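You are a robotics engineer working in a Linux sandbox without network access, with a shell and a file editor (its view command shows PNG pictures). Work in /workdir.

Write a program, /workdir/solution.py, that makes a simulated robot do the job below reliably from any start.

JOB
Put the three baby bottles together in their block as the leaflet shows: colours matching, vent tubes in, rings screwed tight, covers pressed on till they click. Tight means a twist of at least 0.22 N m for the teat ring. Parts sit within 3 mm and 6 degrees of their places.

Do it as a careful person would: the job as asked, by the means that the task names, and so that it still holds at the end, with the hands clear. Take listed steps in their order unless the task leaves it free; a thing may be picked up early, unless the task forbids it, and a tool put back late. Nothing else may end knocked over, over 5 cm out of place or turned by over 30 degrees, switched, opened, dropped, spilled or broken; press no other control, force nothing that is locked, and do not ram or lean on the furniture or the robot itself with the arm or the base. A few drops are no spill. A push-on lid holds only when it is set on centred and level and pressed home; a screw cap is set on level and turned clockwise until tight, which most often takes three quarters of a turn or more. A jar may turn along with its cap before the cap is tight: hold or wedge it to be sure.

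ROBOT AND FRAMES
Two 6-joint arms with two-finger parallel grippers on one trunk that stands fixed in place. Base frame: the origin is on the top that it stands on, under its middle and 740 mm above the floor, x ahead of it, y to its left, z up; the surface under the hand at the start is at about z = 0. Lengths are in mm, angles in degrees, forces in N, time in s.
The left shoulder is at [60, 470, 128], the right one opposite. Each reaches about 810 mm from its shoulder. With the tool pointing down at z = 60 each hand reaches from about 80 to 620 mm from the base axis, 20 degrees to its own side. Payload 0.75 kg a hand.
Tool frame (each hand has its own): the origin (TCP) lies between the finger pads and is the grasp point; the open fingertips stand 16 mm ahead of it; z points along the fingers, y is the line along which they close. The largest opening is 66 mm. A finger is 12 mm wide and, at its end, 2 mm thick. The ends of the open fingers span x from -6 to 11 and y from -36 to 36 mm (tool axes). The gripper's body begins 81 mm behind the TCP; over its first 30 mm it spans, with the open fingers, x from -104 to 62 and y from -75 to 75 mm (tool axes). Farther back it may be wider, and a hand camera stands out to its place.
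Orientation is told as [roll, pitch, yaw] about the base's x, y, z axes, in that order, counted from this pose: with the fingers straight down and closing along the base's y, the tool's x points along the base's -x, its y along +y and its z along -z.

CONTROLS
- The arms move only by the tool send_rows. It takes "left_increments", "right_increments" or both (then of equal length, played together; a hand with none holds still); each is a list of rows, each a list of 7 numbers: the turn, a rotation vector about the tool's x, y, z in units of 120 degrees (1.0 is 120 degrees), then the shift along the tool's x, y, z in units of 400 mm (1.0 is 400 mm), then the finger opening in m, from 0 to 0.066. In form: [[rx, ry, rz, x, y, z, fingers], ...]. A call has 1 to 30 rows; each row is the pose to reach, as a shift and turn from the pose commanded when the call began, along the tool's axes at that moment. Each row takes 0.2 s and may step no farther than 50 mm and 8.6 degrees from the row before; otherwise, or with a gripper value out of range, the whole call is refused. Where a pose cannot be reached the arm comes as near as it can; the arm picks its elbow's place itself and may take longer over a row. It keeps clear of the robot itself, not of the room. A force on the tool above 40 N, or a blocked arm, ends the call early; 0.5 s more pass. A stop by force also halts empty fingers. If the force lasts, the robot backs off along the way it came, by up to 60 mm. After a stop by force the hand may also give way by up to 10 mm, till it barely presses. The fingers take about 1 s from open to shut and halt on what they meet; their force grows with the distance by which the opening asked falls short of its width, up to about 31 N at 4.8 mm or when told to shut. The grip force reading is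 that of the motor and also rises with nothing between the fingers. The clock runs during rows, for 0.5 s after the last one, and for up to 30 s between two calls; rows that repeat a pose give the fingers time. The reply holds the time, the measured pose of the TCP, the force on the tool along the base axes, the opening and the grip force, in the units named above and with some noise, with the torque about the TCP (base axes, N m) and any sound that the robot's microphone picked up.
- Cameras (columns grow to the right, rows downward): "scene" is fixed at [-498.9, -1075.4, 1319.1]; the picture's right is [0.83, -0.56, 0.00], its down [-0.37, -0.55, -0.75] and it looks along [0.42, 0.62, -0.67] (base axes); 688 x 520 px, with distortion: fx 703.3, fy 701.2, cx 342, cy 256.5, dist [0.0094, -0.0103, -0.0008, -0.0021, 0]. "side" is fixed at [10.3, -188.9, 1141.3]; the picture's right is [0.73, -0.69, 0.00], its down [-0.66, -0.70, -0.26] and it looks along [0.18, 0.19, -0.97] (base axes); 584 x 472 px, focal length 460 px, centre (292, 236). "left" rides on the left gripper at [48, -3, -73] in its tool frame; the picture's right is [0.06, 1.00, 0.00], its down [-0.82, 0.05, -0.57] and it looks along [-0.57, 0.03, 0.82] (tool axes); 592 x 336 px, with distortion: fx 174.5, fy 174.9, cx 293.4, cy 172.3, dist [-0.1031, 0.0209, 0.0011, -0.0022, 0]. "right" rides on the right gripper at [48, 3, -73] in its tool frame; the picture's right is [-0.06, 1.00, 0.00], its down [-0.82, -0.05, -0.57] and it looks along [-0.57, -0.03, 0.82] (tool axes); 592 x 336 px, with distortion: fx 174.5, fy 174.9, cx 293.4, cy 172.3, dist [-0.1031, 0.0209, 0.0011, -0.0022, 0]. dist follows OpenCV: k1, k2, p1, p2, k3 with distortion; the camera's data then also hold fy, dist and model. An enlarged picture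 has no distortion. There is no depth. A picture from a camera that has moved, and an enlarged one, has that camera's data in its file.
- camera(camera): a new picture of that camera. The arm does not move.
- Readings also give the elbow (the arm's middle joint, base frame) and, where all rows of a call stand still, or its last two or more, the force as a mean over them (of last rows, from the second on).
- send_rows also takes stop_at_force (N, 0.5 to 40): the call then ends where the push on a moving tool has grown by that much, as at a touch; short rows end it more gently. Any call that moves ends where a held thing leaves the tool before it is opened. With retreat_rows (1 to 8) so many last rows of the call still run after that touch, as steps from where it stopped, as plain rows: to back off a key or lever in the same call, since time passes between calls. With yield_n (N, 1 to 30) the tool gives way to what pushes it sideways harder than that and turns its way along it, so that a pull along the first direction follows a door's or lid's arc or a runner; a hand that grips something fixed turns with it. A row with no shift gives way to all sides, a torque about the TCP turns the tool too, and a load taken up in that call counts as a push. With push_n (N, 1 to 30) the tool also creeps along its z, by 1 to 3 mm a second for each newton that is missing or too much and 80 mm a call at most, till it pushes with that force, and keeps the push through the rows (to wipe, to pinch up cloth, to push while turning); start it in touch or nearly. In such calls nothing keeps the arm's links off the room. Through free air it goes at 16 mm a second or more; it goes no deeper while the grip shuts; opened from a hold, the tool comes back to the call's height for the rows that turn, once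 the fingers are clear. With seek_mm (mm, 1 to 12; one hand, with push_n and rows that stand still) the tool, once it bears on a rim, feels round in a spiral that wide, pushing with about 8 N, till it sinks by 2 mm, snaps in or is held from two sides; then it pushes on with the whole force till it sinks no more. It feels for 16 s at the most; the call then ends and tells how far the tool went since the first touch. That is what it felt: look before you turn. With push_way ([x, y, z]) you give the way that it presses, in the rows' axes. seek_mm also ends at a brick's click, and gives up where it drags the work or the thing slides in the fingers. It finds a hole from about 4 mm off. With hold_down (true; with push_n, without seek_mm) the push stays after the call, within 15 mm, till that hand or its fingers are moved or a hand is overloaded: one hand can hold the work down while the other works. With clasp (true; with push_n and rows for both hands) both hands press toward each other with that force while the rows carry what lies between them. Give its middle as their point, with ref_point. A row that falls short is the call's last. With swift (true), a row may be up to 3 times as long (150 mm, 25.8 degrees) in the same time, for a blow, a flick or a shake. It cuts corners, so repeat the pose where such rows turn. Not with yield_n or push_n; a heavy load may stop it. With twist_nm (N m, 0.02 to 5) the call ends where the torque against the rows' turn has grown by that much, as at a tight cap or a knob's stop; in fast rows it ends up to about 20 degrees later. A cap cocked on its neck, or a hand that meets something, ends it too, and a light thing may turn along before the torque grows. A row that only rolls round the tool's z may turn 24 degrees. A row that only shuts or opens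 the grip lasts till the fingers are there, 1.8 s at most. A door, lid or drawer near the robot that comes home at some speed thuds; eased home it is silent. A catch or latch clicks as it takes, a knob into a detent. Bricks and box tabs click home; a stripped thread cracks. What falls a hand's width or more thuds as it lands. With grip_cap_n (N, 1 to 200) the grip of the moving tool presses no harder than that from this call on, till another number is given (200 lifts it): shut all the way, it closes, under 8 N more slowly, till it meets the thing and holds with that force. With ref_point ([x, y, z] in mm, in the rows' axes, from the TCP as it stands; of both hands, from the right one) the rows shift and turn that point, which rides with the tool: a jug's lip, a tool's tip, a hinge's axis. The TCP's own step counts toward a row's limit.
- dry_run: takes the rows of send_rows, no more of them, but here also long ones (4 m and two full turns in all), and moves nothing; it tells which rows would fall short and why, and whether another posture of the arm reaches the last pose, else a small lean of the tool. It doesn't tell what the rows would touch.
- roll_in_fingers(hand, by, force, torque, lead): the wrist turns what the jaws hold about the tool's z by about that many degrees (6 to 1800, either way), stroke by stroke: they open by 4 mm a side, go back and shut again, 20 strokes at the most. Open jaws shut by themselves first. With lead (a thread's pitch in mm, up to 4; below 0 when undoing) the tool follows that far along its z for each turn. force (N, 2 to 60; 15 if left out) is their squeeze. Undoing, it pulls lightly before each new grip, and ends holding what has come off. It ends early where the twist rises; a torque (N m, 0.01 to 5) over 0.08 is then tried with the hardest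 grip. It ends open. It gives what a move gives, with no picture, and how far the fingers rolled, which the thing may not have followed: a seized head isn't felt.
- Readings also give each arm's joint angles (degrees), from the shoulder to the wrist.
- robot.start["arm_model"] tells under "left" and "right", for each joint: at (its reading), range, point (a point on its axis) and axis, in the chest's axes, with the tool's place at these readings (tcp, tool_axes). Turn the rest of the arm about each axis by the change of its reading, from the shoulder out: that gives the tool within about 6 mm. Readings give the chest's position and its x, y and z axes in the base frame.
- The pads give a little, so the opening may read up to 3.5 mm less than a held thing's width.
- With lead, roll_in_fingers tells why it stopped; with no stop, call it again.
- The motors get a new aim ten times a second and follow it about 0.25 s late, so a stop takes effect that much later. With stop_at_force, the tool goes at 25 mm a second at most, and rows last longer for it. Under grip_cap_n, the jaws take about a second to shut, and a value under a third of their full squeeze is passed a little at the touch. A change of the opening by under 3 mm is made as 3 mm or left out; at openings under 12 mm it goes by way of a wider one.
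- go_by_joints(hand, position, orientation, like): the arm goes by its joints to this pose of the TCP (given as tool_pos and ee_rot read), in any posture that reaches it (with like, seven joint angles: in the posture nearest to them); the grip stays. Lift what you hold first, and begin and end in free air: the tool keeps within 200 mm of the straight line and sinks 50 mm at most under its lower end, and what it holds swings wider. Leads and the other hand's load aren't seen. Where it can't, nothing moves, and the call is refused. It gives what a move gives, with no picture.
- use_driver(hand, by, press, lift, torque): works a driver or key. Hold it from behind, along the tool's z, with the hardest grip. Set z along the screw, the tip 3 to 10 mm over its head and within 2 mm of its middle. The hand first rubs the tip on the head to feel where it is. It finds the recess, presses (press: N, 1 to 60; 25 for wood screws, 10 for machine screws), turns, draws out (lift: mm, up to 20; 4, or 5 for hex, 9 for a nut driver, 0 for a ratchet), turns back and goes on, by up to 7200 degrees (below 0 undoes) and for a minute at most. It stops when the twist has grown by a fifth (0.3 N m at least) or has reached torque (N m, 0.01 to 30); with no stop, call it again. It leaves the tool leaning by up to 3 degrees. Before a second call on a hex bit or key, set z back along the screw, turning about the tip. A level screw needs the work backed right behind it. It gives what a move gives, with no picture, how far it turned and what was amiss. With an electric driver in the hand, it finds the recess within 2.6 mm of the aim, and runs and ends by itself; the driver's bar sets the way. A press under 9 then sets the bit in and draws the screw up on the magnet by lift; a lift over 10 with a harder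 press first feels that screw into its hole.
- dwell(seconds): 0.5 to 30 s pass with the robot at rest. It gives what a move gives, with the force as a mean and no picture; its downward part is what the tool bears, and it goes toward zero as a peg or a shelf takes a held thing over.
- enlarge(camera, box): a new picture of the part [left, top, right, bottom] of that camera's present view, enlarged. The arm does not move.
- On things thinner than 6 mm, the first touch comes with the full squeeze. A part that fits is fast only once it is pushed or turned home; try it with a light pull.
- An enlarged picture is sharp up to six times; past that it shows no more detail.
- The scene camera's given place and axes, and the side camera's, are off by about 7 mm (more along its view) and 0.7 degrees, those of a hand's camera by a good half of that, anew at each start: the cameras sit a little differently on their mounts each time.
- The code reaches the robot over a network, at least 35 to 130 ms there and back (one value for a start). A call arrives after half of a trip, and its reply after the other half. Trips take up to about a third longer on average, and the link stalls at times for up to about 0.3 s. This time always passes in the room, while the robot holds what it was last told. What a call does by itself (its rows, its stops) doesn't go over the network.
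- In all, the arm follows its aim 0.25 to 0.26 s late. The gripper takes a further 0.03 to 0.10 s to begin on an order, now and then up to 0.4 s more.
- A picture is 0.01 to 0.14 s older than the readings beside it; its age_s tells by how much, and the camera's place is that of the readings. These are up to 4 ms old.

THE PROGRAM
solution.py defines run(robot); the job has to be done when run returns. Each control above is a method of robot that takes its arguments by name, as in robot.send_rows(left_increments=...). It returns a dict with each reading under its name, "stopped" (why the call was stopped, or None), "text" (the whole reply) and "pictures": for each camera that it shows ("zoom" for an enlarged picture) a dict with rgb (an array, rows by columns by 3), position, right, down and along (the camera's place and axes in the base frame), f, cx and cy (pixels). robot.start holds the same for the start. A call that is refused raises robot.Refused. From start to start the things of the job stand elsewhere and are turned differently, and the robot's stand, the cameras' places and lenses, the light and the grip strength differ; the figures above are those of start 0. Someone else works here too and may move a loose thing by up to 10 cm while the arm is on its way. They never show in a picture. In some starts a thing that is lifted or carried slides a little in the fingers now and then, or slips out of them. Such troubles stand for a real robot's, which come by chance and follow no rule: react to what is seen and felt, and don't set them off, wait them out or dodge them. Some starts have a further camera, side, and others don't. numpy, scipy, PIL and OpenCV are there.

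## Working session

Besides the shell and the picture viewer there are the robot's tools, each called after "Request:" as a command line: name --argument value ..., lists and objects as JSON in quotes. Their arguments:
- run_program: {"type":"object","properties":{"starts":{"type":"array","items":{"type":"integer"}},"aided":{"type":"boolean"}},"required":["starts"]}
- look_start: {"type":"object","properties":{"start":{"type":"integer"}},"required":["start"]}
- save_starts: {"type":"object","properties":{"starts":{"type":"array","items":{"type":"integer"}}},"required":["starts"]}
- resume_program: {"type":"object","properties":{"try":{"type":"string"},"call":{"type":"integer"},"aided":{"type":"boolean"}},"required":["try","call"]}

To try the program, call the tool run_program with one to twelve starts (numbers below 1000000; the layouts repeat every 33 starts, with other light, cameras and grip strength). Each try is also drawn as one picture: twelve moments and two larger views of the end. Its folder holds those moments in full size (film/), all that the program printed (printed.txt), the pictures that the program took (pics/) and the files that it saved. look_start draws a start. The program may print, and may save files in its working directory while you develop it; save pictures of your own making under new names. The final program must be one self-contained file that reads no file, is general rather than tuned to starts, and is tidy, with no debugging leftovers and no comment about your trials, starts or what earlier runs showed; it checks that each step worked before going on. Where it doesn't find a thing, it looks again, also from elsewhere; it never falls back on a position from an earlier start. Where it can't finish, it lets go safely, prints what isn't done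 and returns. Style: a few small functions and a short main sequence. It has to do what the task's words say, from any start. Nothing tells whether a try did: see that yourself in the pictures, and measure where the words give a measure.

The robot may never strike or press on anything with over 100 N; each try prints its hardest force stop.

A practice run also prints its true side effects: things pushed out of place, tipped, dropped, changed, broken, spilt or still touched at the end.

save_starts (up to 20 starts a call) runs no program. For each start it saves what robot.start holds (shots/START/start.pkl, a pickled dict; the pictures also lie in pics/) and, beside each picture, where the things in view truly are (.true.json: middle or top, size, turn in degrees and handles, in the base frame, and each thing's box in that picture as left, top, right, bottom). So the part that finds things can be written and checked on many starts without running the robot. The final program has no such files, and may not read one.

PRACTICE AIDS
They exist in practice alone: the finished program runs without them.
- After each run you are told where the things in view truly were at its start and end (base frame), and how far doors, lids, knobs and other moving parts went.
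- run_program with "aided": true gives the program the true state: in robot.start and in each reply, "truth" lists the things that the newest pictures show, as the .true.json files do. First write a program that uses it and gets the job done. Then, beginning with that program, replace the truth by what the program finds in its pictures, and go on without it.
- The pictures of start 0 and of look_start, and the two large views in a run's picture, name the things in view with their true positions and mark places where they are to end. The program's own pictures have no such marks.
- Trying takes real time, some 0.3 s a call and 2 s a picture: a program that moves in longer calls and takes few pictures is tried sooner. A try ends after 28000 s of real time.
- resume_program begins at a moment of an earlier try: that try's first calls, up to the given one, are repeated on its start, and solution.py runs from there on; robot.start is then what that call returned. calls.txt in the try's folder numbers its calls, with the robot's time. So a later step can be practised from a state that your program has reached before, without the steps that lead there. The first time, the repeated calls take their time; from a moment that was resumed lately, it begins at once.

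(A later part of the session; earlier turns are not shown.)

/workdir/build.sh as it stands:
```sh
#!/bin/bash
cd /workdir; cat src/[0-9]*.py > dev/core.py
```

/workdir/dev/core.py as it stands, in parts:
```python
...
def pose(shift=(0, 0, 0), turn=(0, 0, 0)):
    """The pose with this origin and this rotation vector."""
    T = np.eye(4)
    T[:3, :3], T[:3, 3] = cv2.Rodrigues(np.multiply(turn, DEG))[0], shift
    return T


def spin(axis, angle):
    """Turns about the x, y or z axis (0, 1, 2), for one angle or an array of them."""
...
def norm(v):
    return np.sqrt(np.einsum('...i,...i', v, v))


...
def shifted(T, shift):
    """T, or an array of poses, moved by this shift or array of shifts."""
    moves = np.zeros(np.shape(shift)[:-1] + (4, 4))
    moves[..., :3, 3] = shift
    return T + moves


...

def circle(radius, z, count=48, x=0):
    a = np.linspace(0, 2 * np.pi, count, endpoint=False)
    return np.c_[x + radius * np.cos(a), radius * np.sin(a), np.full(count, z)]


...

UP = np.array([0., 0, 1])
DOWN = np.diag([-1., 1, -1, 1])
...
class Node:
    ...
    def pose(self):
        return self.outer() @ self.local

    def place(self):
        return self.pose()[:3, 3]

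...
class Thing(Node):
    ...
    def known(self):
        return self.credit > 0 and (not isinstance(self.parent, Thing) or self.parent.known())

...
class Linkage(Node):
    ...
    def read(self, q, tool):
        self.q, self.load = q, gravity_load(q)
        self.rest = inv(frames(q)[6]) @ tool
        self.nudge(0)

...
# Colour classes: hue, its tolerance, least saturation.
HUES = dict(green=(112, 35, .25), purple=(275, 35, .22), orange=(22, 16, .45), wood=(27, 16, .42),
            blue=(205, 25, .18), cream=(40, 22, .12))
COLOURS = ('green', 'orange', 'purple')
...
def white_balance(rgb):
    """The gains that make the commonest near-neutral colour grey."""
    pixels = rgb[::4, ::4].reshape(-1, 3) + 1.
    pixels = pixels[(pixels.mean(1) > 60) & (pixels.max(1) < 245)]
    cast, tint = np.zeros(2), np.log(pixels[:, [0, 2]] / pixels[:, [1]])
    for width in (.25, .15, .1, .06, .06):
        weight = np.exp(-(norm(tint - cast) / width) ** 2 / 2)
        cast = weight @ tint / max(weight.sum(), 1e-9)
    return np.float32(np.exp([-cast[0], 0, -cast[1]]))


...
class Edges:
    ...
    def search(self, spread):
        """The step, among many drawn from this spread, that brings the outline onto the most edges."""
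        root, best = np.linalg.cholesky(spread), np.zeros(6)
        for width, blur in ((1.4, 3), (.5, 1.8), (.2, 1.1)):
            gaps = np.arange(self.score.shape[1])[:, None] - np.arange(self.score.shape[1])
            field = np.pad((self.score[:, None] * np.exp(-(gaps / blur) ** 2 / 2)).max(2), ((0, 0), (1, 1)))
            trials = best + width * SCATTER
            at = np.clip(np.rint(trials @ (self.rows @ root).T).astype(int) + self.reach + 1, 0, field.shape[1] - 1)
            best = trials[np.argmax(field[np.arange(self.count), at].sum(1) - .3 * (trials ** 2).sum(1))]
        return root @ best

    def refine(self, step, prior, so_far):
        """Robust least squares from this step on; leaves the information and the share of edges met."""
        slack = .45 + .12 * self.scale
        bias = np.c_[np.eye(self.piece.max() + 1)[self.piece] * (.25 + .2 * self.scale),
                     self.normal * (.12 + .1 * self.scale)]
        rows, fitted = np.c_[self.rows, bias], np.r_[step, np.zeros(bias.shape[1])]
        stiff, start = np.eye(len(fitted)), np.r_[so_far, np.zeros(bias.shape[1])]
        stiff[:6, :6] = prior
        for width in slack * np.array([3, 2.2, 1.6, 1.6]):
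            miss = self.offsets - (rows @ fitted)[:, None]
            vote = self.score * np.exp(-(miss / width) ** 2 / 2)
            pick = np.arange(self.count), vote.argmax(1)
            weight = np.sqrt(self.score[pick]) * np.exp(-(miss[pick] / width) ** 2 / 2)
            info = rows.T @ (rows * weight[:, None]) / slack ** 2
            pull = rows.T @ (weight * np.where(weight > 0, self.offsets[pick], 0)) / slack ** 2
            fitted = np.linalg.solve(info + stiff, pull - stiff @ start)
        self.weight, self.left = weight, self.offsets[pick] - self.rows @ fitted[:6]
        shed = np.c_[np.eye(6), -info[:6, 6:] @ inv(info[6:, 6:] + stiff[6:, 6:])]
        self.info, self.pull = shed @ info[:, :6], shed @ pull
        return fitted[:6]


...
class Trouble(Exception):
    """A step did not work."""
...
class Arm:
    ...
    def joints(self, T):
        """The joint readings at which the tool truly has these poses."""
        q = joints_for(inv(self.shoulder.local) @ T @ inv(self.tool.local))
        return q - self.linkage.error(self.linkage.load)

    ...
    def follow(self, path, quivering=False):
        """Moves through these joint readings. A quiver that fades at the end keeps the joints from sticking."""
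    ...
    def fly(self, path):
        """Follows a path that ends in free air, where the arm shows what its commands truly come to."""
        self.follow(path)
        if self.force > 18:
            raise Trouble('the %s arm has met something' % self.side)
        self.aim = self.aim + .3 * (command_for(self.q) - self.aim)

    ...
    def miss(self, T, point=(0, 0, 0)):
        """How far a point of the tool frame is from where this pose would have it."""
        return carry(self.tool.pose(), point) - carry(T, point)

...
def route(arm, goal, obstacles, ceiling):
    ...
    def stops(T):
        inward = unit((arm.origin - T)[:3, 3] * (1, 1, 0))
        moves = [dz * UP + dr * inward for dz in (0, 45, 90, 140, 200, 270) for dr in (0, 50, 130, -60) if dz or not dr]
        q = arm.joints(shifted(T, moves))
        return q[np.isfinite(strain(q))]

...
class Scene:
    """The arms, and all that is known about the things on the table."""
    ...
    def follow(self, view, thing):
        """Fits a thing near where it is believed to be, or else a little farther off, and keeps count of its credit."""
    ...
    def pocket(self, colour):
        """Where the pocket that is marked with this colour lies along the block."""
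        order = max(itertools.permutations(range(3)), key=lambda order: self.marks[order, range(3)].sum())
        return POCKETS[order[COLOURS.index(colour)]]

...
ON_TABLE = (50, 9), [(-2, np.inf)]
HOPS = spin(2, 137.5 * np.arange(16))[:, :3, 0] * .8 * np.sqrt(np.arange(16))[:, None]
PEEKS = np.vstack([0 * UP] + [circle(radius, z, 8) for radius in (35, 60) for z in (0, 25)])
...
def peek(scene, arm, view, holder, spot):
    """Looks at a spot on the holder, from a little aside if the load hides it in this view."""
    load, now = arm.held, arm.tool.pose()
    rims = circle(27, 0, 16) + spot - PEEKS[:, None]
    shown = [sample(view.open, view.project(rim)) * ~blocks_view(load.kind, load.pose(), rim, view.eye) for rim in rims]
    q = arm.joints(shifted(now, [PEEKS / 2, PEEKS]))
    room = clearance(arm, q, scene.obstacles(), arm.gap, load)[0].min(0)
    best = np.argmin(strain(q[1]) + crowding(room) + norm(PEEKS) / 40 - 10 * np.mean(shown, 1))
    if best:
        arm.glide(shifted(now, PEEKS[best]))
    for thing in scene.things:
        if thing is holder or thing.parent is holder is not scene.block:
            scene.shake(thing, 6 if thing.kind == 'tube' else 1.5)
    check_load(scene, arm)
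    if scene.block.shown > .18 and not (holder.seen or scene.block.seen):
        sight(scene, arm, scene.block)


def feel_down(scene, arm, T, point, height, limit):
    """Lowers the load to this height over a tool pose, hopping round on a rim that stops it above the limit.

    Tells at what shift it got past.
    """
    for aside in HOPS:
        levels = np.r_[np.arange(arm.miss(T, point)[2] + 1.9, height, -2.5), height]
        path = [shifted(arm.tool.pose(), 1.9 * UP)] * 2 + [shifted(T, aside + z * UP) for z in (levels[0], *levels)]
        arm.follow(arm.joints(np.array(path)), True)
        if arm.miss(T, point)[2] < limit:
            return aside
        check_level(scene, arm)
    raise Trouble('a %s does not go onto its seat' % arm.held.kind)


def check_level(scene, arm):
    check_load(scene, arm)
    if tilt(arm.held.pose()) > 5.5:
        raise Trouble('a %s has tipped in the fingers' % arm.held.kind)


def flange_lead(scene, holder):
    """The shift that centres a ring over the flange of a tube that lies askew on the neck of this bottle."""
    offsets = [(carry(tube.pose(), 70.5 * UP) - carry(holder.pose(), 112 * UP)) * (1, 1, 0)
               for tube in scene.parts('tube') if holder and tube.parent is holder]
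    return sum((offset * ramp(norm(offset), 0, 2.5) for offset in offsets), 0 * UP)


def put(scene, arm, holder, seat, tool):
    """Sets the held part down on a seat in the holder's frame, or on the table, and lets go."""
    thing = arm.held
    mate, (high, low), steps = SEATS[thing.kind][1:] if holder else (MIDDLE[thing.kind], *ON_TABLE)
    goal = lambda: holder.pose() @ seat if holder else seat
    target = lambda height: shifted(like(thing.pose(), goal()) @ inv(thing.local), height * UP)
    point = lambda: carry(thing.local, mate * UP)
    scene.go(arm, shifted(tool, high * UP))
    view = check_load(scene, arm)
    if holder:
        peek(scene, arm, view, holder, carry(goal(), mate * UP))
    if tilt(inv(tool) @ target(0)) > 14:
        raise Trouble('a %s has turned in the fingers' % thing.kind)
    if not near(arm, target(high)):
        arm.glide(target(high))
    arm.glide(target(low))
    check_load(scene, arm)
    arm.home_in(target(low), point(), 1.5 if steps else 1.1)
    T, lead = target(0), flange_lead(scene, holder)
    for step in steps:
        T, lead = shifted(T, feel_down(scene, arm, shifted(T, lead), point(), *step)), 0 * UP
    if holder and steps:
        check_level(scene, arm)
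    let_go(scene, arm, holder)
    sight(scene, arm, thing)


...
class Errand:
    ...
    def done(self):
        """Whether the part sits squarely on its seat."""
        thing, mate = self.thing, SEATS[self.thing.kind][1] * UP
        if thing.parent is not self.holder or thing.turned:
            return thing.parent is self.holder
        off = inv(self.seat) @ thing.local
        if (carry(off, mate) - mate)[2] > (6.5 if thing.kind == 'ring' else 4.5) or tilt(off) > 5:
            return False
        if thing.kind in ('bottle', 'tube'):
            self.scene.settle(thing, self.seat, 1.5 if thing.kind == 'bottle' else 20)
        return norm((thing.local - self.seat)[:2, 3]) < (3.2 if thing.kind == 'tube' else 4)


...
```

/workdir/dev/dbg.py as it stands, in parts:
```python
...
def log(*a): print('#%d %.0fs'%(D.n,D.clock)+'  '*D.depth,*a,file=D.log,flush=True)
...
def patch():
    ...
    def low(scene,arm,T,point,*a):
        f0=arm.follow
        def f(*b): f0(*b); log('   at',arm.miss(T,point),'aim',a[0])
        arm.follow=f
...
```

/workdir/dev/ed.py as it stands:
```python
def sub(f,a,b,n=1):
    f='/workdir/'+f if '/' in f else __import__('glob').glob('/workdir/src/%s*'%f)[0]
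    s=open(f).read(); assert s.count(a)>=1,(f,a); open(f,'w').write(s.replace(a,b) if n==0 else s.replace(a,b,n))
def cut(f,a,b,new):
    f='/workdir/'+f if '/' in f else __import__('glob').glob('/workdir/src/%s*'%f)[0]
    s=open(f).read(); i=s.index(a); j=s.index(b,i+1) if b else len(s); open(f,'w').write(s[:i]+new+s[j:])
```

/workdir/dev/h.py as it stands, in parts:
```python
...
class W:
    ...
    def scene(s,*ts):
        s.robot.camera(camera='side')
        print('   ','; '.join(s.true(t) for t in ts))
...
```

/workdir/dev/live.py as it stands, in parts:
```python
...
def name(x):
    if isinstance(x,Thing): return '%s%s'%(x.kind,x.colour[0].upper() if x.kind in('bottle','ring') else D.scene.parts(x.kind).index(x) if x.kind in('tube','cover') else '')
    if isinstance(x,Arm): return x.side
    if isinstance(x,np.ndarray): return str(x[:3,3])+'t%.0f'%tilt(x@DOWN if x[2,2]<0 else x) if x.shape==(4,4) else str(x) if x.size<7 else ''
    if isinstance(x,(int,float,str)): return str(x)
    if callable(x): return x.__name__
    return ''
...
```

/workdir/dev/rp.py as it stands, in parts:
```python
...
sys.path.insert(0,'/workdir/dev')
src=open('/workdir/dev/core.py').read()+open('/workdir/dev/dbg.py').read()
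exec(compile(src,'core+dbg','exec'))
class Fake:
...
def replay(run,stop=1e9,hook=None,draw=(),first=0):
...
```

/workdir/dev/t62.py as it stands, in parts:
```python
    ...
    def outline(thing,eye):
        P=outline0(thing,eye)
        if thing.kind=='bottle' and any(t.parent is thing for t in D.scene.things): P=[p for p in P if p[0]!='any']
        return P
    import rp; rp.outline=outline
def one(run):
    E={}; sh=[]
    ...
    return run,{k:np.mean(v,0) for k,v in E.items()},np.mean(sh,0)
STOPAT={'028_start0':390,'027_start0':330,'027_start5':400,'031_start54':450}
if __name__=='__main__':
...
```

```bash
cd /workdir/dev; export OMP_NUM_THREADS=1 OPENBLAS_NUM_THREADS=1; pkill -f t62.py; tail -12 /tmp/t62.txt; python3 - <<'E'
s=open('t62.py').read()
s=s.replace("        return P\n","        return P\n    import rp; rp.outline=outline\n")
open('t62.py','w').write(s)
E
R="031_start40 031_start46 031_start54 031_start60 031_start63 031_start67 030_start33 030_start49"
time V=phn python3 t62.py $R
```

```text
phn cover 18 xy rms 0.77 max 1.4 z 0.4+-0.6
pn 031_start40 share 0.74 seen 0.96 ringG[-1. -0.7] ringO[1. -0.2] ringP[0.5 -0.6]
pn 031_start46 share 0.73 seen 1.00 ringG[-0.3 -0.5] ringO[-0.7 -0.3] ringP[-0.3 -0.9]
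pn 031_start54 share 0.69 seen 0.97 ringG[-0.2 -0.6] ringO[-0.  0.2] ringP[-1.5 0. ]
pn 031_start60 share 0.67 seen 0.91 ringO[0. -0.] ringG[0.3 -0.4] ringP[-0.5 0.5]
pn 031_start63 share 0.74 seen 1.00 ringG[0.5 -0.1] ringO[0.2 -0.6] ringP[-0.7 -0.9]
pn 031_start67 share 0.68 seen 0.98 ringO[0.4 0. ] ringP[-0.7 -0.4] ringG[0.6 0.3]
pn 030_start33 share 0.71 seen 1.00 ringG[0.4 0.2] ringO[-0.2 1. ] ringP[-0.7 -0.4]
pn 030_start49 share 0.51 seen 0.63 ringO[0.2 -1.1] ringG[0.6 -0.1] ringP[-0.4 -1.7]
pn tube 24 xy rms 1.39 max 3.2 z 0.5+-0.9
pn ring 24 xy rms 0.87 max 1.7 z -0.1+-1.6
pn cover 18 xy rms 0.80 max 1.6 z 0.4+-0.6
phn 031_start40 share 0.66 seen 0.68 ringG[-0.6 -0.3] ringO[1.1 -0.4] ringP[0.5 -0.8]
phn 031_start46 share 0.58 seen 0.59 ringG[-0.5 -0.8] ringO[-0.8 -0.9] ringP[-0. -1.1]
phn 031_start54 share 0.66 seen 0.57 ringG[-0.6 -0.4] ringO[0.7 -0. ] ringP[-1.4 -0.8]
phn 031_start60 share 0.68 seen 0.30 ringO[0.3 0.1] ringG[0.4 -0.8] ringP[-0.2 0.2]
phn 031_start63 share 0.66 seen 0.69 ringG[0.4 -0.7] ringO[-0.4 -1.3] ringP[-0.7 -1. ]
phn 031_start67 share 0.61 seen 0.50 ringO[-0.3 -0.2] ringP[-0.4 -0.5] ringG[0.8 -0.5]
phn 030_start33 share 0.63 seen 0.46 ringG[0.4 0.2] ringO[0.1 1.1] ringP[-0.4 -1.1]
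phn 030_start49 share 0.42 seen 0.16 ringO[0.2 -0.9] ringG[0.9 -0.9] ringP[0.1 -1. ]
phn tube 24 xy rms 1.28 max 2.9 z 0.6+-0.9
phn ring 24 xy rms 0.97 max 1.6 z 0.4+-1.8
phn cover 18 xy rms 0.77 max 1.4 z 0.5+-0.6core+dbg:506: RuntimeWarning: invalid value encountered in scalar divide
core+dbg:506: RuntimeWarning: invalid value encountered in scalar divide

real	2m42.445s
user	4m53.320s
sys	0m1.998s
```

```bash
cd /workdir/dev; cat t42.py; cat ed.py; grep -n "met something" -B2 ../runs/031_*/log.txt | cut -c1-200
```

```text
"""discoveries and losses in the surveys of recorded runs"""
from rp import *
def one(run):
    out=[]; prev={}; R=Fake(run); first=min([n for n,m,*_ in R.events if m=='grasp'] or [130]); sure=[]
    def hook(S,n,arm,v,fits,R):
        for t in S.things:
            c=prev.get(t,0)
            if t.credit and not c and t.kind!='leaflet':
                D.truth=R.start.get('truth') or D.truth; e,tl=evec(t)
                if norm(e)>35 or abs(tl-tilt(t.pose()))>25: out.append('FALSE%d %s'%(n,name(t)))
                elif tl>30: out.append('lying%d'%n)
            if c and not t.credit: out.append('lost%d %s'%(n,name(t)))
            prev[t]=t.credit
        if not sure and all(t.credit>=2 for t in S.things): sure.append(n)
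    replay(run,min(first,130),hook); return run,sure,out
if __name__=='__main__':
    from multiprocessing import Pool
    for r in Pool(2).imap(one,sys.argv[1:]): print(*r,flush=True)
def sub(f,a,b,n=1):
    f='/workdir/'+f if '/' in f else __import__('glob').glob('/workdir/src/%s*'%f)[0]
    s=open(f).read(); assert s.count(a)>=1,(f,a); open(f,'w').write(s.replace(a,b) if n==0 else s.replace(a,b,n))
def cut(f,a,b,new):
    f='/workdir/'+f if '/' in f else __import__('glob').glob('/workdir/src/%s*'%f)[0]
    s=open(f).read(); i=s.index(a); j=s.index(b,i+1) if b else len(s); open(f,'w').write(s[:i]+new+s[j:])
../runs/031_start40/log.txt-226-#123 258s       . l12 p[ 288.9 -181.5  177.5] F[0 0 2] Tz-0.01 gap35.9  
../runs/031_start40/log.txt-227-#124 260s       . l11 p[ 290.5 -182.3  137.4] F[  6 -20   2] Tz0.04 gap35.9  
../runs/031_start40/log.txt:228:#124 260s       !! TROUBLE the left arm has met something
--
../runs/031_start46/log.txt-392-#207 428s           look r bottleG 0.55 v0.6 s0.7 [95.3 -0.1  8.3] ax[ 0. -0.] e[-3 -2  0] t0/0; ringG 0.81 v0.8 s0.1 [ 3.8 -0.  20.7] ax[-9.8  0.4] e[-4 -3 -1] t0/0; t
../runs/031_start46/log.txt-393-#208 432s       . r13 p[258.1  72.8 179. ] F[ 6 17  4] Tz-0.06 gap49.0  
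../runs/031_start46/log.txt:394:#208 432s       !! TROUBLE the right arm has met something
--
../runs/031_start60/log.txt-607-#321 696s       > peek right bottleG [285.3  34.2 112.8]
../runs/031_start60/log.txt-608-#322 699s         . r11 p[258.1  68.5 173.1] F[ 6 17  4] Tz0.00 gap48.2  
../runs/031_start60/log.txt:609:#322 699s         !! TROUBLE the right arm has met something
--
../runs/031_start63/log.txt-933-#506 1176s           look r block 0.70 v0.3 s0.9 [232.1 103.5  -0.3] e[ 1 -5  0] t0/0; -bottleG 0.00 v0.0 s0.0 [-95.2  -0.1   8.4] ax[-0.1 -0. ] e[ 1 -3  0] t0/0; -bott
../runs/031_start63/log.txt-934-#507 1180s       . r12 p[225.6 109.  210.4] F[ 4 18  5] Tz-0.03 gap45.8  
../runs/031_start63/log.txt:935:#507 1180s       !! TROUBLE the right arm has met something
--
../runs/031_start67/log.txt-153-#84 165s           look l bottleG 0.66 v0.8 s0.4 [ 41.4  -0.5 108.5] ax[-20.7   0.3] e[ 2  1 -1] t0/1
../runs/031_start67/log.txt-154-#85 169s       . l12 p[ 202.3 -128.7  165.5] F[  5 -19   3] Tz-0.05 gap35.7  
../runs/031_start67/log.txt:155:#85 169s       !! TROUBLE the left arm has met something
```

```bash
cd /workdir/dev; export OMP_NUM_THREADS=1 OPENBLAS_NUM_THREADS=1; cat > t63.py <<'E'
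import numpy as np
rng=np.random.default_rng(0)
G=np.mgrid[-5:5.1:.5,-5:5.1:.5].reshape(2,-1).T
bell=lambda v,s:np.exp(-(v*v).sum(-1)/2/s/s)
H=np.c_[np.cos(np.radians(137.5*np.arange(40))),np.sin(np.radians(137.5*np.arange(40)))]*.8*np.sqrt(np.arange(40))[:,None]
def trial(off,kind,ps=1.6,ks=1.,w=.8,g=.4,cap=1.2):
    a=rng.uniform(0,6.28); true=off*np.array([np.cos(a),np.sin(a)]); bias=rng.normal(size=2)*.55; at=bias+rng.normal(size=2)*.6; odds=bell(G,ps); drift=np.zeros(2); hy=rng.uniform(0,.35,2)
    for i in range(40):
        aim=H[i] if kind=='s' else G[np.argmax(odds)]
        c=aim-drift+bias; at=c+hy*(at-c)+rng.normal(size=2)*.55
        if np.linalg.norm(at-true)<cap: return i+1
        if kind!='s': drift+=g*(at-aim); odds*=1-w*bell(G-at-rng.normal(size=2)*.3,ks)
    return 40
for nm,k in [('spiral',dict(kind='s'))]+[(str(k),dict(k,kind='b')) for k in [{},dict(ps=2.2),dict(ps=1.2),dict(ks=1.3),dict(ks=1.3,ps=2),dict(g=0),dict(g=.2),dict(g=.2,ks=1.3),dict(g=.25,ks=1.2,w=.95),dict(g=.25,ks=1.2,ps=2,w=.9)]]:
    print('%-48s'%nm,' | '.join('%.1f: %.1f %2.0f%%'%(off,np.mean(n),100*np.mean(n>16)) for off in (.5,1,1.5,2.2,3,4) for n in [np.array([trial(off,**k) for _ in range(600)])]))
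E
python3 t63.py
```

```text
spiral                                           0.5: 2.0  0% | 1.0: 3.0  1% | 1.5: 5.0  3% | 2.2: 9.7 16% | 3.0: 18.0 47% | 4.0: 29.8 87%
{}                                               0.5: 1.6  0% | 1.0: 2.1  0% | 1.5: 3.2  0% | 2.2: 6.8  2% | 3.0: 13.7 31% | 4.0: 28.1 86%
{'ps': 2.2}                                      0.5: 1.9  1% | 1.0: 2.2  0% | 1.5: 3.4  0% | 2.2: 6.6  4% | 3.0: 12.2 21% | 4.0: 23.9 75%
{'ps': 1.2}                                      0.5: 1.5  0% | 1.0: 2.0  0% | 1.5: 3.4  0% | 2.2: 7.2  5% | 3.0: 17.4 50% | 4.0: 33.0 92%
{'ks': 1.3}                                      0.5: 2.0  1% | 1.0: 2.2  0% | 1.5: 3.7  2% | 2.2: 6.4  3% | 3.0: 12.5 23% | 4.0: 24.5 78%
{'ks': 1.3, 'ps': 2}                             0.5: 2.1  2% | 1.0: 3.1  3% | 1.5: 4.1  3% | 2.2: 6.4  4% | 3.0: 11.1 14% | 4.0: 21.5 64%
{'g': 0}                                         0.5: 1.6  0% | 1.0: 2.3  0% | 1.5: 3.5  0% | 2.2: 7.7  5% | 3.0: 16.0 42% | 4.0: 30.9 90%
{'g': 0.2}                                       0.5: 1.6  0% | 1.0: 2.2  0% | 1.5: 3.3  0% | 2.2: 6.8  3% | 3.0: 13.9 31% | 4.0: 29.4 89%
{'g': 0.2, 'ks': 1.3}                            0.5: 1.6  0% | 1.0: 2.3  1% | 1.5: 3.2  1% | 2.2: 6.3  3% | 3.0: 12.2 21% | 4.0: 24.9 78%
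{'g': 0.25, 'ks': 1.2, 'w': 0.95}                0.5: 1.6  0% | 1.0: 2.5  2% | 1.5: 3.7  2% | 2.2: 6.5  3% | 3.0: 11.9 21% | 4.0: 24.0 75%
{'g': 0.25, 'ks': 1.2, 'ps': 2, 'w': 0.9}        0.5: 2.0  1% | 1.0: 2.7  2% | 1.5: 3.6  2% | 2.2: 6.5  5% | 3.0: 11.5 16% | 4.0: 21.3 67%
```

```bash
cd /workdir/dev; export OMP_NUM_THREADS=1 OPENBLAS_NUM_THREADS=1; python3 - <<'E'
from ed import *
sub('10','''def circle(radius''','''def bell(value, width):
    return np.exp(-(value / width) ** 2 / 2)


def circle(radius''')
sub('20','weight = np.exp(-(norm(tint - cast) / width) ** 2 / 2)','weight = bell(norm(tint - cast), width)')
sub('20','(self.score[:, None] * np.exp(-(gaps / blur) ** 2 / 2))','(self.score[:, None] * bell(gaps, blur))')
sub('20','vote = self.score * np.exp(-(miss / width) ** 2 / 2)','vote = self.score * bell(miss, width)')
sub('20','np.sqrt(self.score[pick]) * np.exp(-(miss[pick] / width) ** 2 / 2)','np.sqrt(self.score[pick]) * bell(miss[pick], width)')
sub('30','self.force > 18','self.force > 26')
sub('60',"HOPS = spin(2, 137.5 * np.arange(16))[:, :3, 0] * .8 * np.sqrt(np.arange(16))[:, None]","NEARBY = np.mgrid[-5:5.1:.5, -5:5.1:.5, :1].reshape(3, -1).T")
sub('60',"if thing is holder or thing.parent is holder is not scene.block:","if holder in (thing, thing.parent) and thing.kind != 'bottle':")
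cut('60','def feel_down','def check_level','''def hop(arm, T, point, height):
    """Lifts the load a little, and lowers it slowly to this height over a tool pose."""
    levels = np.r_[np.arange(arm.miss(T, point)[2] + 1.9, height, -2.5), height]
    path = [shifted(arm.tool.pose(), 1.9 * UP)] * 2 + [shifted(T, z * UP) for z in (levels[0], *levels)]
    arm.follow(arm.joints(np.array(path)), True)


def feel_down(scene, arm, T, point, steps, lead):
    """Lowers the load to a tool pose in steps. Where a rim stops it, it hops on to where the seat most likely is."""
    odds, drift = bell(norm(NEARBY), 1.8), 0 * UP
    for height, limit in steps:
        for _ in range(22):
            aside = NEARBY[np.argmax(odds)] + lead
            hop(arm, shifted(T, aside - drift), point, height)
            landed, above = arm.miss(T, point) * LEVEL, arm.miss(T, point)[2]
            drift += .25 * (landed - aside)
            apart = norm(NEARBY + lead - landed)
            if above < limit:
                break
            odds *= 1 - .8 * bell(apart, 1.2)
            check_level(scene, arm)
        else:
            raise Trouble('a %s does not go onto its seat' % arm.held.kind)
        odds, lead = odds * bell(apart, 2.5), 0 * UP


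''')
sub('60','''    T, lead = target(0), flange_lead(scene, holder)
    for step in steps:
        T, lead = shifted(T, feel_down(scene, arm, shifted(T, lead), point(), *step)), 0 * UP
''','''    feel_down(scene, arm, target(0), point(), steps, flange_lead(scene, holder))
''')
sub('60',"1.5 if thing.kind == 'bottle' else 20",".6 if thing.kind == 'bottle' else 20")
sub('10',"UP = np.array([0., 0, 1])","UP, LEVEL = np.array([(0., 0, 1), (1, 1, 0)])")
for f in ('40','45','50','60'):
    import glob; p=glob.glob('/workdir/src/%s*'%f)[0]; s=open(p).read(); print(f,s.count('(1, 1, 0)')); open(p,'w').write(s.replace('* (1, 1, 0)','* LEVEL'))
sub('dev/dbg.py',"log('   at',arm.miss(T,point),'aim',a[0])","log('   at',arm.miss(T,point),'lead',a[1][:2])")
E
cd ..; ./build.sh; cd dev; grep -n "1, 1, 0" core.py
R="031_start40 031_start46 031_start54 031_start60 031_start63 031_start67 030_start33 030_start34 030_start49 028_start1 028_start16 028_start32"
time python3 t42.py $R; cp core.py /tmp/core_a.py
sed -i 's/green=(112, 35, .25), purple=(275, 35, .22)/green=(97, 50, .25), purple=(297, 52, .22)/' core.py; python3 t42.py $R; cp /tmp/core_a.py core.py
```

```text
40 2
45 1
50 1
60 1
111:UP, LEVEL = np.array([(0., 0, 1), (1, 1, 0)])
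031_start40 [55] ['lying7']
031_start46 [65] ['lying15']
031_start54 [45] ['FALSE3 cover2', 'lying7', 'lost7 cover2']
031_start60 [51] ['lying15']
031_start63 [53] ['FALSE3 block', 'FALSE3 bottleO', 'FALSE3 ringG', 'FALSE3 ringO', 'FALSE3 ringP', 'lost4 bottleO', 'lying11']
031_start67 [45] ['FALSE3 ringP', 'lying7']
030_start33 [53] ['FALSE3 bottleO', 'lost4 bottleO', 'lying15']
030_start34 [45] ['FALSE3 bottleG', 'FALSE3 ringP', 'lost7 bottleG', 'lying7']
030_start49 [55] ['lying11', 'FALSE19 bottleO', 'lost30 bottleO']
028_start1 [54] ['FALSE3 ringP', 'lying7']
028_start16 [75] ['lying11', 'FALSE19 bottleO', 'lost30 bottleO', 'FALSE49 bottleO', 'lost50 bottleO']
028_start32 [41] ['FALSE3 bottleO', 'lying3', 'lost4 bottleO']
031_start40 [55] ['lying7']
031_start46 [65] ['lying15']
031_start54 [45] ['FALSE3 cover2', 'lying7', 'lost7 cover2']
031_start60 [51] ['lying15']
031_start63 [] ['FALSE3 block', 'FALSE3 ringG', 'FALSE3 ringO', 'FALSE3 ringP', 'lying11']
031_start67 [45] ['FALSE3 ringP', 'lying7']
030_start33 [53] ['FALSE3 bottleO', 'lost4 bottleO', 'lying15']
030_start34 [45] ['FALSE3 bottleG', 'FALSE3 ringP', 'lost7 bottleG', 'lying7']
030_start49 [55] ['lying11', 'FALSE19 bottleO', 'lost30 bottleO']
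028_start1 [54] ['FALSE3 ringP', 'lying7']
028_start16 [75] ['lying11', 'FALSE19 bottleO', 'lost30 bottleO', 'FALSE49 bottleO', 'lost50 bottleO']
028_start32 [41] ['lying3']
real	1m19.858s
user	2m29.917s
sys	0m1.034s
```

```bash
cd /workdir/dev; export OMP_NUM_THREADS=1 OPENBLAS_NUM_THREADS=1; cat > t64.py <<'E'
"""shares of fits by kind and colour, under variants"""
from rp import *
import rp
V=os.environ.get('V','')
settle0,shake0=Scene.settle,Scene.shake
Scene.settle=lambda s,t,seat,slack: settle0(s,t,seat,.6 if t.kind=='bottle' else slack)
Scene.shake=lambda s,t,a: None if t.kind=='bottle' and t.parent is s.block and a==1.5 else shake0(s,t,a)
exec(V)
def one(run):
    out=[]
    def hook(S,n,arm,v,fits,R):
        for t,f in fits.items():
            if t.kind in('bottle','ring','block') and t.known() and f.shown>.45 and norm(t.place()-v.eye)<350:
                out.append((t.kind+t.colour[0]+('h' if t is arm.held else 's' if t.parent else 't'),f.share,t.seen))
    try: replay(run,min(560,STOPAT.get(run,1e9)),hook)
    except Exception as e: print(run,repr(e))
    return run,out
STOPAT={'028_start0':390,'027_start0':330,'027_start5':400,'031_start54':400}
if __name__=='__main__':
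    from multiprocessing import Pool
    A={}
    for run,out in Pool(2).imap(one,sys.argv[1:]):
        for k,*e in out: A.setdefault(k,[]).append(e)
    print(V)
    for k,v in sorted(A.items()): v=np.array(v); print('%-10s n%4d p5 %.2f mean %.2f seen %.3f'%(k,len(v),np.percentile(v[:,0],5),v[:,0].mean(),v[:,1].mean()))
E
R="031_start40 031_start46 031_start54 031_start60 031_start63 031_start67 030_start33 030_start49"
V="" python3 t64.py $R > /tmp/a.txt; V="HUES.update(green=(97,50,.25),purple=(297,52,.22))" python3 t64.py $R > /tmp/b.txt; paste /tmp/a.txt /tmp/b.txt
```

```text
	HUES.update(green=(97,50,.25),purple=(297,52,.22))
blockwt    n  82 p5 0.70 mean 0.82 seen 1.000	blockwt    n  83 p5 0.75 mean 0.85 seen 1.000
bottlegh   n  76 p5 0.59 mean 0.70 seen 1.000	bottlegh   n  76 p5 0.74 mean 0.83 seen 1.000
bottlegs   n  81 p5 0.47 mean 0.70 seen 0.988	bottlegs   n  84 p5 0.68 mean 0.82 seen 1.000
bottlegt   n  28 p5 0.65 mean 0.80 seen 1.000	bottlegt   n  28 p5 0.65 mean 0.80 seen 1.000
bottleoh   n  62 p5 0.69 mean 0.84 seen 1.000	bottleoh   n  62 p5 0.71 mean 0.84 seen 1.000
bottleos   n 125 p5 0.66 mean 0.79 seen 1.000	bottleos   n 124 p5 0.65 mean 0.79 seen 1.000
bottleot   n  22 p5 0.70 mean 0.82 seen 1.000	bottleot   n  22 p5 0.71 mean 0.82 seen 1.000
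bottleph   n  47 p5 0.57 mean 0.74 seen 1.000	bottleph   n  47 p5 0.64 mean 0.81 seen 1.000
bottleps   n 126 p5 0.40 mean 0.66 seen 0.921	bottleps   n 129 p5 0.63 mean 0.78 seen 0.992
bottlept   n  19 p5 0.67 mean 0.84 seen 1.000	bottlept   n  19 p5 0.67 mean 0.84 seen 1.000
ringgh     n  53 p5 0.74 mean 0.84 seen 1.000	ringgh     n  53 p5 0.76 mean 0.85 seen 1.000
ringgs     n  94 p5 0.64 mean 0.81 seen 1.000	ringgs     n  95 p5 0.64 mean 0.82 seen 1.000
ringgt     n  62 p5 0.65 mean 0.86 seen 1.000	ringgt     n  62 p5 0.69 mean 0.86 seen 1.000
ringoh     n  77 p5 0.68 mean 0.80 seen 1.000	ringoh     n  77 p5 0.67 mean 0.81 seen 1.000
ringos     n 170 p5 0.59 mean 0.78 seen 0.994	ringos     n 167 p5 0.59 mean 0.77 seen 0.994
ringot     n  20 p5 0.78 mean 0.86 seen 1.000	ringot     n  20 p5 0.79 mean 0.86 seen 1.000
ringph     n 102 p5 0.66 mean 0.80 seen 1.000	ringph     n 102 p5 0.66 mean 0.81 seen 1.000
ringps     n  44 p5 0.74 mean 0.83 seen 1.000	ringps     n  44 p5 0.73 mean 0.83 seen 1.000
ringpt     n  58 p5 0.66 mean 0.79 seen 1.000	ringpt     n  58 p5 0.66 mean 0.79 seen 1.000
```

```bash
cd /workdir/dev; export OMP_NUM_THREADS=1 OPENBLAS_NUM_THREADS=1; python3 - <<'E'
from ed import *
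sub('20','green=(112, 35, .25), purple=(275, 35, .22)','green=(97, 50, .25), purple=(297, 52, .22)')
E
../build.sh; cat > t65.py <<'E'
from rp import *
def one(run):
    R=Fake(run); first=min([n for n,m,*_ in R.events if m=='grasp'] or [130]); S=replay(run,first-12)
    return run,S.marks.round().astype(int).tolist(),[S.pocket(c) for c in COLOURS],[(name(t),t.credit) for t in S.things if t.credit<2]
if __name__=='__main__':
    from multiprocessing import Pool
    for r in Pool(2).imap(one,sys.argv[1:]): print(*r,flush=True)
E
python3 t65.py 031_start40 031_start46 031_start54 031_start60 031_start63 031_start67 030_start33 030_start34 030_start49 028_start1 028_start16 028_start32; awk 'length>120{print FILENAME": "FNR": "length}' ../src/*.py
```

```text
031_start40 [[0, 92, 100], [0, 228, 0], [103, 90, 0]] [95, 0, -95] [('ringO', 1)]
031_start46 [[0, 90, 73], [0, 205, 0], [99, 106, 0]] [95, 0, -95] [('bottleP', 1)]
031_start54 [[99, 96, 0], [0, 208, 0], [0, 94, 94]] [-95, 0, 95] [('cover2', 1)]
031_start60 [[0, 124, 111], [0, 248, 0], [125, 124, 0]] [95, 0, -95] [('cover2', 1)]
031_start63 [[72, 82, 0], [0, 201, 0], [0, 84, 100]] [-95, 0, 95] [('leaflet', 1), ('cover2', 1)]
031_start67 [[86, 77, 0], [0, 169, 0], [0, 104, 103]] [-95, 0, 95] [('cover2', 1)]
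030_start33 [[54, 51, 0], [1, 112, 0], [0, 54, 63]] [-95, 0, 95] [('ringO', 1), ('ringP', 1)]
030_start34 [[85, 72, 0], [0, 177, 0], [0, 104, 107]] [-95, 0, 95] [('cover2', 1)]
030_start49 [[0, 162, 117], [1, 237, 0], [131, 134, 0]] [95, 0, -95] [('bottleO', 1)]
028_start1 [[221, 176, 0], [0, 380, 0], [0, 172, 192]] [-95, 0, 95] []
028_start16 [[0, 370, 376], [0, 689, 0], [341, 286, 0]] [95, 0, -95] []
028_start32 [[0, 29, 66], [0, 165, 0], [99, 81, 0]] [95, 0, -95] [('ringG', 1), ('ringO', 1)]
../src/20_vision.py: 258: 129
../src/60_skills.py: 14: 125
../src/60_skills.py: 20: 122
```

```bash
cd /workdir; cat src/40_plan.py
```

```text
# ---------------------------------------------------------------- keeping clear

# Round bodies, as cylinders: radius, bottom, top.
BODIES = dict(bottle=[(27, 0, 95), (19, 95, 112)], tube=[(4, 0, 70), (18, 70.5, 73), (7, 73, 85)],
              ring=[(25, 0, 12), (22, 12, 18), (15, 18, 33), (6, 33, 50)], cover=[(25, 0, 49)],
              mast=[(48, 0, 45), (34, 45, 800)], shoulder=[(100, -128, -119), (60, -119, 40)])
# Balls that fill the hand: x, y, z in the tool frame and the radius. A finger's y counts from its pad.
FINGER_BALLS = np.array([(.5, 1.5, 13, 3), (6, 1.5, 13, 3), (-1.5, 3.5, 3, 5), (6.5, 3.5, 3, 5), (-4, 6, -10, 8),
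                         (6, 6, -10, 8), (-10, 11, -30, 14), (9, 11, -30, 14), (-14, 8, -58, 18), (9, 8, -58, 18)])
HAND_BALLS = np.array([(0, 0, -190, 42), (0, 0, -140, 40), (0, 0, -96, 32), (-50, 0, -105, 24), (50, 0, -82, 18),
                       (0, 52, -96, 28), (0, -52, -96, 28), (-92, 0, -110, 35)])
# Balls in the tool frame, mirrored in y, out of which the controller keeps the middle of the arm's foot.
KEEP_OUT, FOOT = np.array([(8, 33, 7, 126), (0, 35, -78, 166), (-140, 14, -120, 120)]), (0, 0, -96)
LOWEST, HIGHEST = np.array([(-150, -95, 18, -125, 14, -170), (150, 67, 160, 125, 121, 170)])
CLUTTER_X, CLUTTER_Z = 635, 165


def distance(kind, T, points):
    """How far these points lie outside a thing of this kind at this pose."""
    local = lambda frame: frame[:3, :3].T @ (points - frame[:3, 3]).T
    beyond = [np.abs(local(T @ box @ pose(z / 2 * UP))) - [[x], [y], [z / 2]] for box, x, y, z in BOXES.get(kind, [])]
    if kind in BODIES:
        x, y, z = local(T)
        off_axis = np.sqrt(x * x + y * y)
        beyond = [np.array([off_axis - radius, np.maximum(low - z, z - top)]) for radius, low, top in BODIES[kind]]
    return np.min([norm(np.maximum(d, 0).T) + np.minimum(d.max(0), 0) for d in beyond], 0)


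@functools.cache
def extent(kind):
    """The corners of boxes that enclose a thing."""
    boxes = BOXES.get(kind) or [(pose(low * UP), radius, radius, top - low) for radius, low, top in BODIES[kind]]
    return np.vstack([carry(box, corners(*size)) for box, *size in boxes])


def surface(kind):
    """Points spread over a round part."""
    return np.vstack([circle(radius, z, 8 if radius > 10 else 2) for radius, low, top in BODIES[kind]
                      for z in np.linspace(low, top, int(top - low) // 24 + 2)])


def room_for(points, obstacles, horizon=70):
    """How far each point is from the nearest obstacle. What may stand at the far edge only counts a little."""
    flat = points.reshape(-1, 3)
    x, y, z = flat.T.copy()
    far = np.maximum(CLUTTER_X - x, z - CLUTTER_Z)
    room = np.maximum(far, 6 + far / 25)
    for kind, T in obstacles:
        box = carry(T, extent(kind))
        low, high = box.min(0) - horizon, box.max(0) + horizon
        near = np.flatnonzero((x > low[0]) & (x < high[0]) & (y > low[1]) & (y < high[1]) & (z < high[2]))
        if len(near):
            room[near] = np.minimum(room[near], distance(kind, T, flat[near]))
    return room.reshape(points.shape[:-1])


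def clearance(arm, q, obstacles, opening, load=None):
    """For an array of joint angles: the arm's least distance to anything, and its least height."""
    chain = [arm.shoulder.local @ T for T in frames(q + arm.linkage.error(arm.linkage.load))]
    finger = FINGER_BALLS + (0, opening / 2, 0, 0)
    balls = np.vstack([HAND_BALLS, finger, finger * (1, -1, 1, 1)])
    if load:
        balls = np.vstack([balls, np.pad(carry(load.local, surface(load.kind)), ((0, 0), (0, 1)))])
    hand = carry(chain[6], balls[:, :3])
    links = np.concatenate([carry(chain[1], [(0, 0, z) for z in (120, 180, 240, 300)]),
                            carry(chain[2], [(x, 0, 0) for x in (0, 50, 100, 150, 200)])], -2)
    points, radii = np.concatenate([hand, links], -2), np.r_[balls[:, 3], np.full(9, 36)]
    own = norm(hand[..., 4:8, None, :] - links[..., None, :, :]) - balls[4:8, 3:] - 20
    kept = [norm(carry(frames(q)[6], KEEP_OUT[:, :3] * (1, y, 1)) - FOOT) - KEEP_OUT[:, 3] + 5 for y in (1, -1)]
    room = [(room_for(points, obstacles) - radii).min(-1), own.min((-1, -2)), np.min(kept, (0, -1))]
    return np.min(room, 0), (points[..., 2] - radii).min(-1)


def strain(q):
    """How awkward these joint angles are; infinite beyond the joints' ranges."""
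    cost = ((q[..., 3] / 70) ** 2 + (q[..., 5] / 200) ** 2 + (np.maximum(42 - q[..., 2], 0) / 14) ** 2
            + (np.maximum(40 - q[..., 4], 0) / 16) ** 2)
    return np.where(((q > LOWEST) & (q < HIGHEST)).all(-1), cost, np.inf)


def crowding(room, wanted=14):
    """What it costs to have only this much room; infinite at a touch."""
    return np.where(room > 1, 8 * (np.maximum(wanted - room, 0) / wanted) ** 2, np.inf)


def sweep_cost(arm, tools, obstacles, opening):
    """The cost of each sequence (first axis) of tool poses."""
    q = arm.joints(tools)
    cost = strain(q).max(0) + np.where(np.abs(np.diff(q, axis=0)).sum(0).max(-1) < 90, 0, np.inf)
    for barred in arm.barred:
        cost[(np.abs(q - barred).max(-1) < 12).any(0)] = np.inf
    fine = np.isfinite(cost)
    if fine.any():
        room, height = clearance(arm, q[:, fine], obstacles, opening)
        cost[fine] += crowding(room.min(0)) + crowding(height.min(0) + .5, 3)
    return cost


def route(arm, goal, obstacles, ceiling):
    """Joint angles on the way to a tool pose: up, across above the ceiling, and down."""
    def stops(T):
        inward = unit((arm.origin - T)[:3, 3] * LEVEL)
        moves = [dz * UP + dr * inward for dz in (0, 45, 90, 140, 200, 270) for dr in (0, 50, 130, -60) if dz or not dr]
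        q = arm.joints(shifted(T, moves))
        return q[np.isfinite(strain(q))]

    def leg(start, end, over):
        q = np.linspace(*np.broadcast_arrays(start, end), 14 if over else 7)
        room, height = clearance(arm, q, obstacles, arm.gap, arm.held)
        travel = np.diff(frames(q)[6][..., :3, 3], axis=0)
        low = np.maximum(ceiling - height, 0).mean(0) * np.maximum(norm(travel[..., :2]).sum(0) - 25, 0)
        tight = (np.maximum(25 - room, 0) ** 2).mean(0) + 300 * np.maximum(2 - room, 0).max(0)
        return norm(travel).sum(0) + 3 * tight + low / 4 + 300 * np.maximum(-height, 0).max(0), room.min(0)

    end = arm.joints(goal)
    if not np.isfinite(end).all():
        raise Trouble('a pose is out of reach')
    ups, downs = np.vstack([arm.q, stops(arm.tool.pose())]), np.vstack([end, stops(goal)])
    costs = leg(arm.q, ups, False)[0][:, None] + leg(downs, end, False)[0]
    across, room = leg(ups[:, None], downs, True)
    i, j = np.unravel_index(np.argmin(costs + across), costs.shape)
    if room[i, j] < min(0, leg(arm.q, arm.q, False)[1] - 2):
        raise Trouble('there is no free way')
    return [ups[i], downs[j], end]


# ---------------------------------------------------------------- choosing grasps and vantage points

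TURNS = spin(2, np.arange(0, 360, 10))
PINCH, FINGERTIP, HOVER = np.array([2.5, 0, 10]), 15.9, 60


def vantage(arm, point, heading, height, obstacles):
    """The cost and pose of a tool that points at a spot from this height, best from near this heading."""
    lean = np.array([0, 12, 24, 36, 48])
    back = shifted(np.eye(4), -np.outer(height / np.cos(lean * DEG), UP))
    tools = pose(point) @ spin(2, heading) @ TURNS @ (spin(1, -lean) @ DOWN @ back)[:, None]
    off = np.abs((np.arange(0, 360, 10) + 180) % 360 - 180)
    cost = sweep_cost(arm, np.array([tools, shifted(tools, -15 * UP)]), obstacles, OPEN)
    cost += (off / 25) ** 2 + ((lean[:, None] - 18) / 18) ** 2
    best = np.unravel_index(np.argmin(cost), cost.shape)
    return cost[best], tools[best]


def grip(tips, lean, pinch=PINCH):
    """The tool's pose in a part's frame, leaning by this much, with its fingertips at this height of the part."""
    height = tips + (FINGERTIP - pinch[2]) * np.cos(lean * DEG) + 5 * abs(np.sin(lean * DEG)) * (abs(lean) < 70)
    return pose(height * UP) @ spin(1, lean) @ DOWN @ pose(np.negative(pinch))


def visits(arm, T, grips, lift, opening, obstacles):
    """Costs and tool poses for every grip and every turn about a part at T.

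    The empty hand comes and goes along its fingers, the full hand by the shift `lift`.
    """
    upward = T[2, :2]
    tools = T @ spin(2, np.arctan2(upward[1], upward[0]) / DEG) @ TURNS @ grips[:, None]
    sweep = [shifted(tools, -back * tools[..., :3, 2]) for back in (HOVER, HOVER / 2, 12)]
    sweep += [shifted(tools, part * lift) for part in (0, .5, 1)]
    askew = 12 * tools[..., 2, 1] ** 2 + (np.arccos(np.clip(-tools[..., 2, 2], -1, 1)) / DEG / 35) ** 2
    blind = (np.maximum(grips[:, 2:3, 0] - .34, 0) / .33) ** 2
    return sweep_cost(arm, np.array(sweep), obstacles, opening) + askew + blind, tools


def way_out(kind, T, obstacles):
    """A short and steep shift that takes a loose part, top first, to where it can be raised freely."""
    ways = unit(np.vstack([UP, circle(1, 1, 24), circle(1, .5, 24), circle(1, .2, 24)]))
    ways = ways[ways[:, :2] @ T[:2, 2] > -.1]
    shifts, parts = np.vstack([length * ways for length in (55, 85, 115)]), np.linspace(.12, 1, 16)[:, None, None]
    swept = carry(T, surface(kind)) + np.vstack([parts * shifts, shifts + 80 * parts * UP])[:, :, None]
    room = room_for(swept, obstacles)
    room = np.minimum(room[:16].min((0, 2)), 4) + np.minimum(room[16:].min((0, 2)), 10)
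    return shifts[np.argmax(room + 2 * unit(shifts)[:, 2] - norm(shifts) / 40)]


def free_spots(obstacles, count):
    """Roomy places on the table before the robot, well apart."""
    spots = np.mgrid[110:460:20, -360:361:20, 25:26].reshape(3, -1).T.astype(float)
    room = np.minimum(room_for(spots, obstacles, 90), 90)
    merit = np.where(room > 50, room - np.abs(spots[:, 1]) / 6, -np.inf)
    for _ in range(count):
        if np.isfinite(merit.max()):
            spot = spots[np.argmax(merit)]
            merit[norm(spots - spot) < 70] = -np.inf
            yield spot * LEVEL
```

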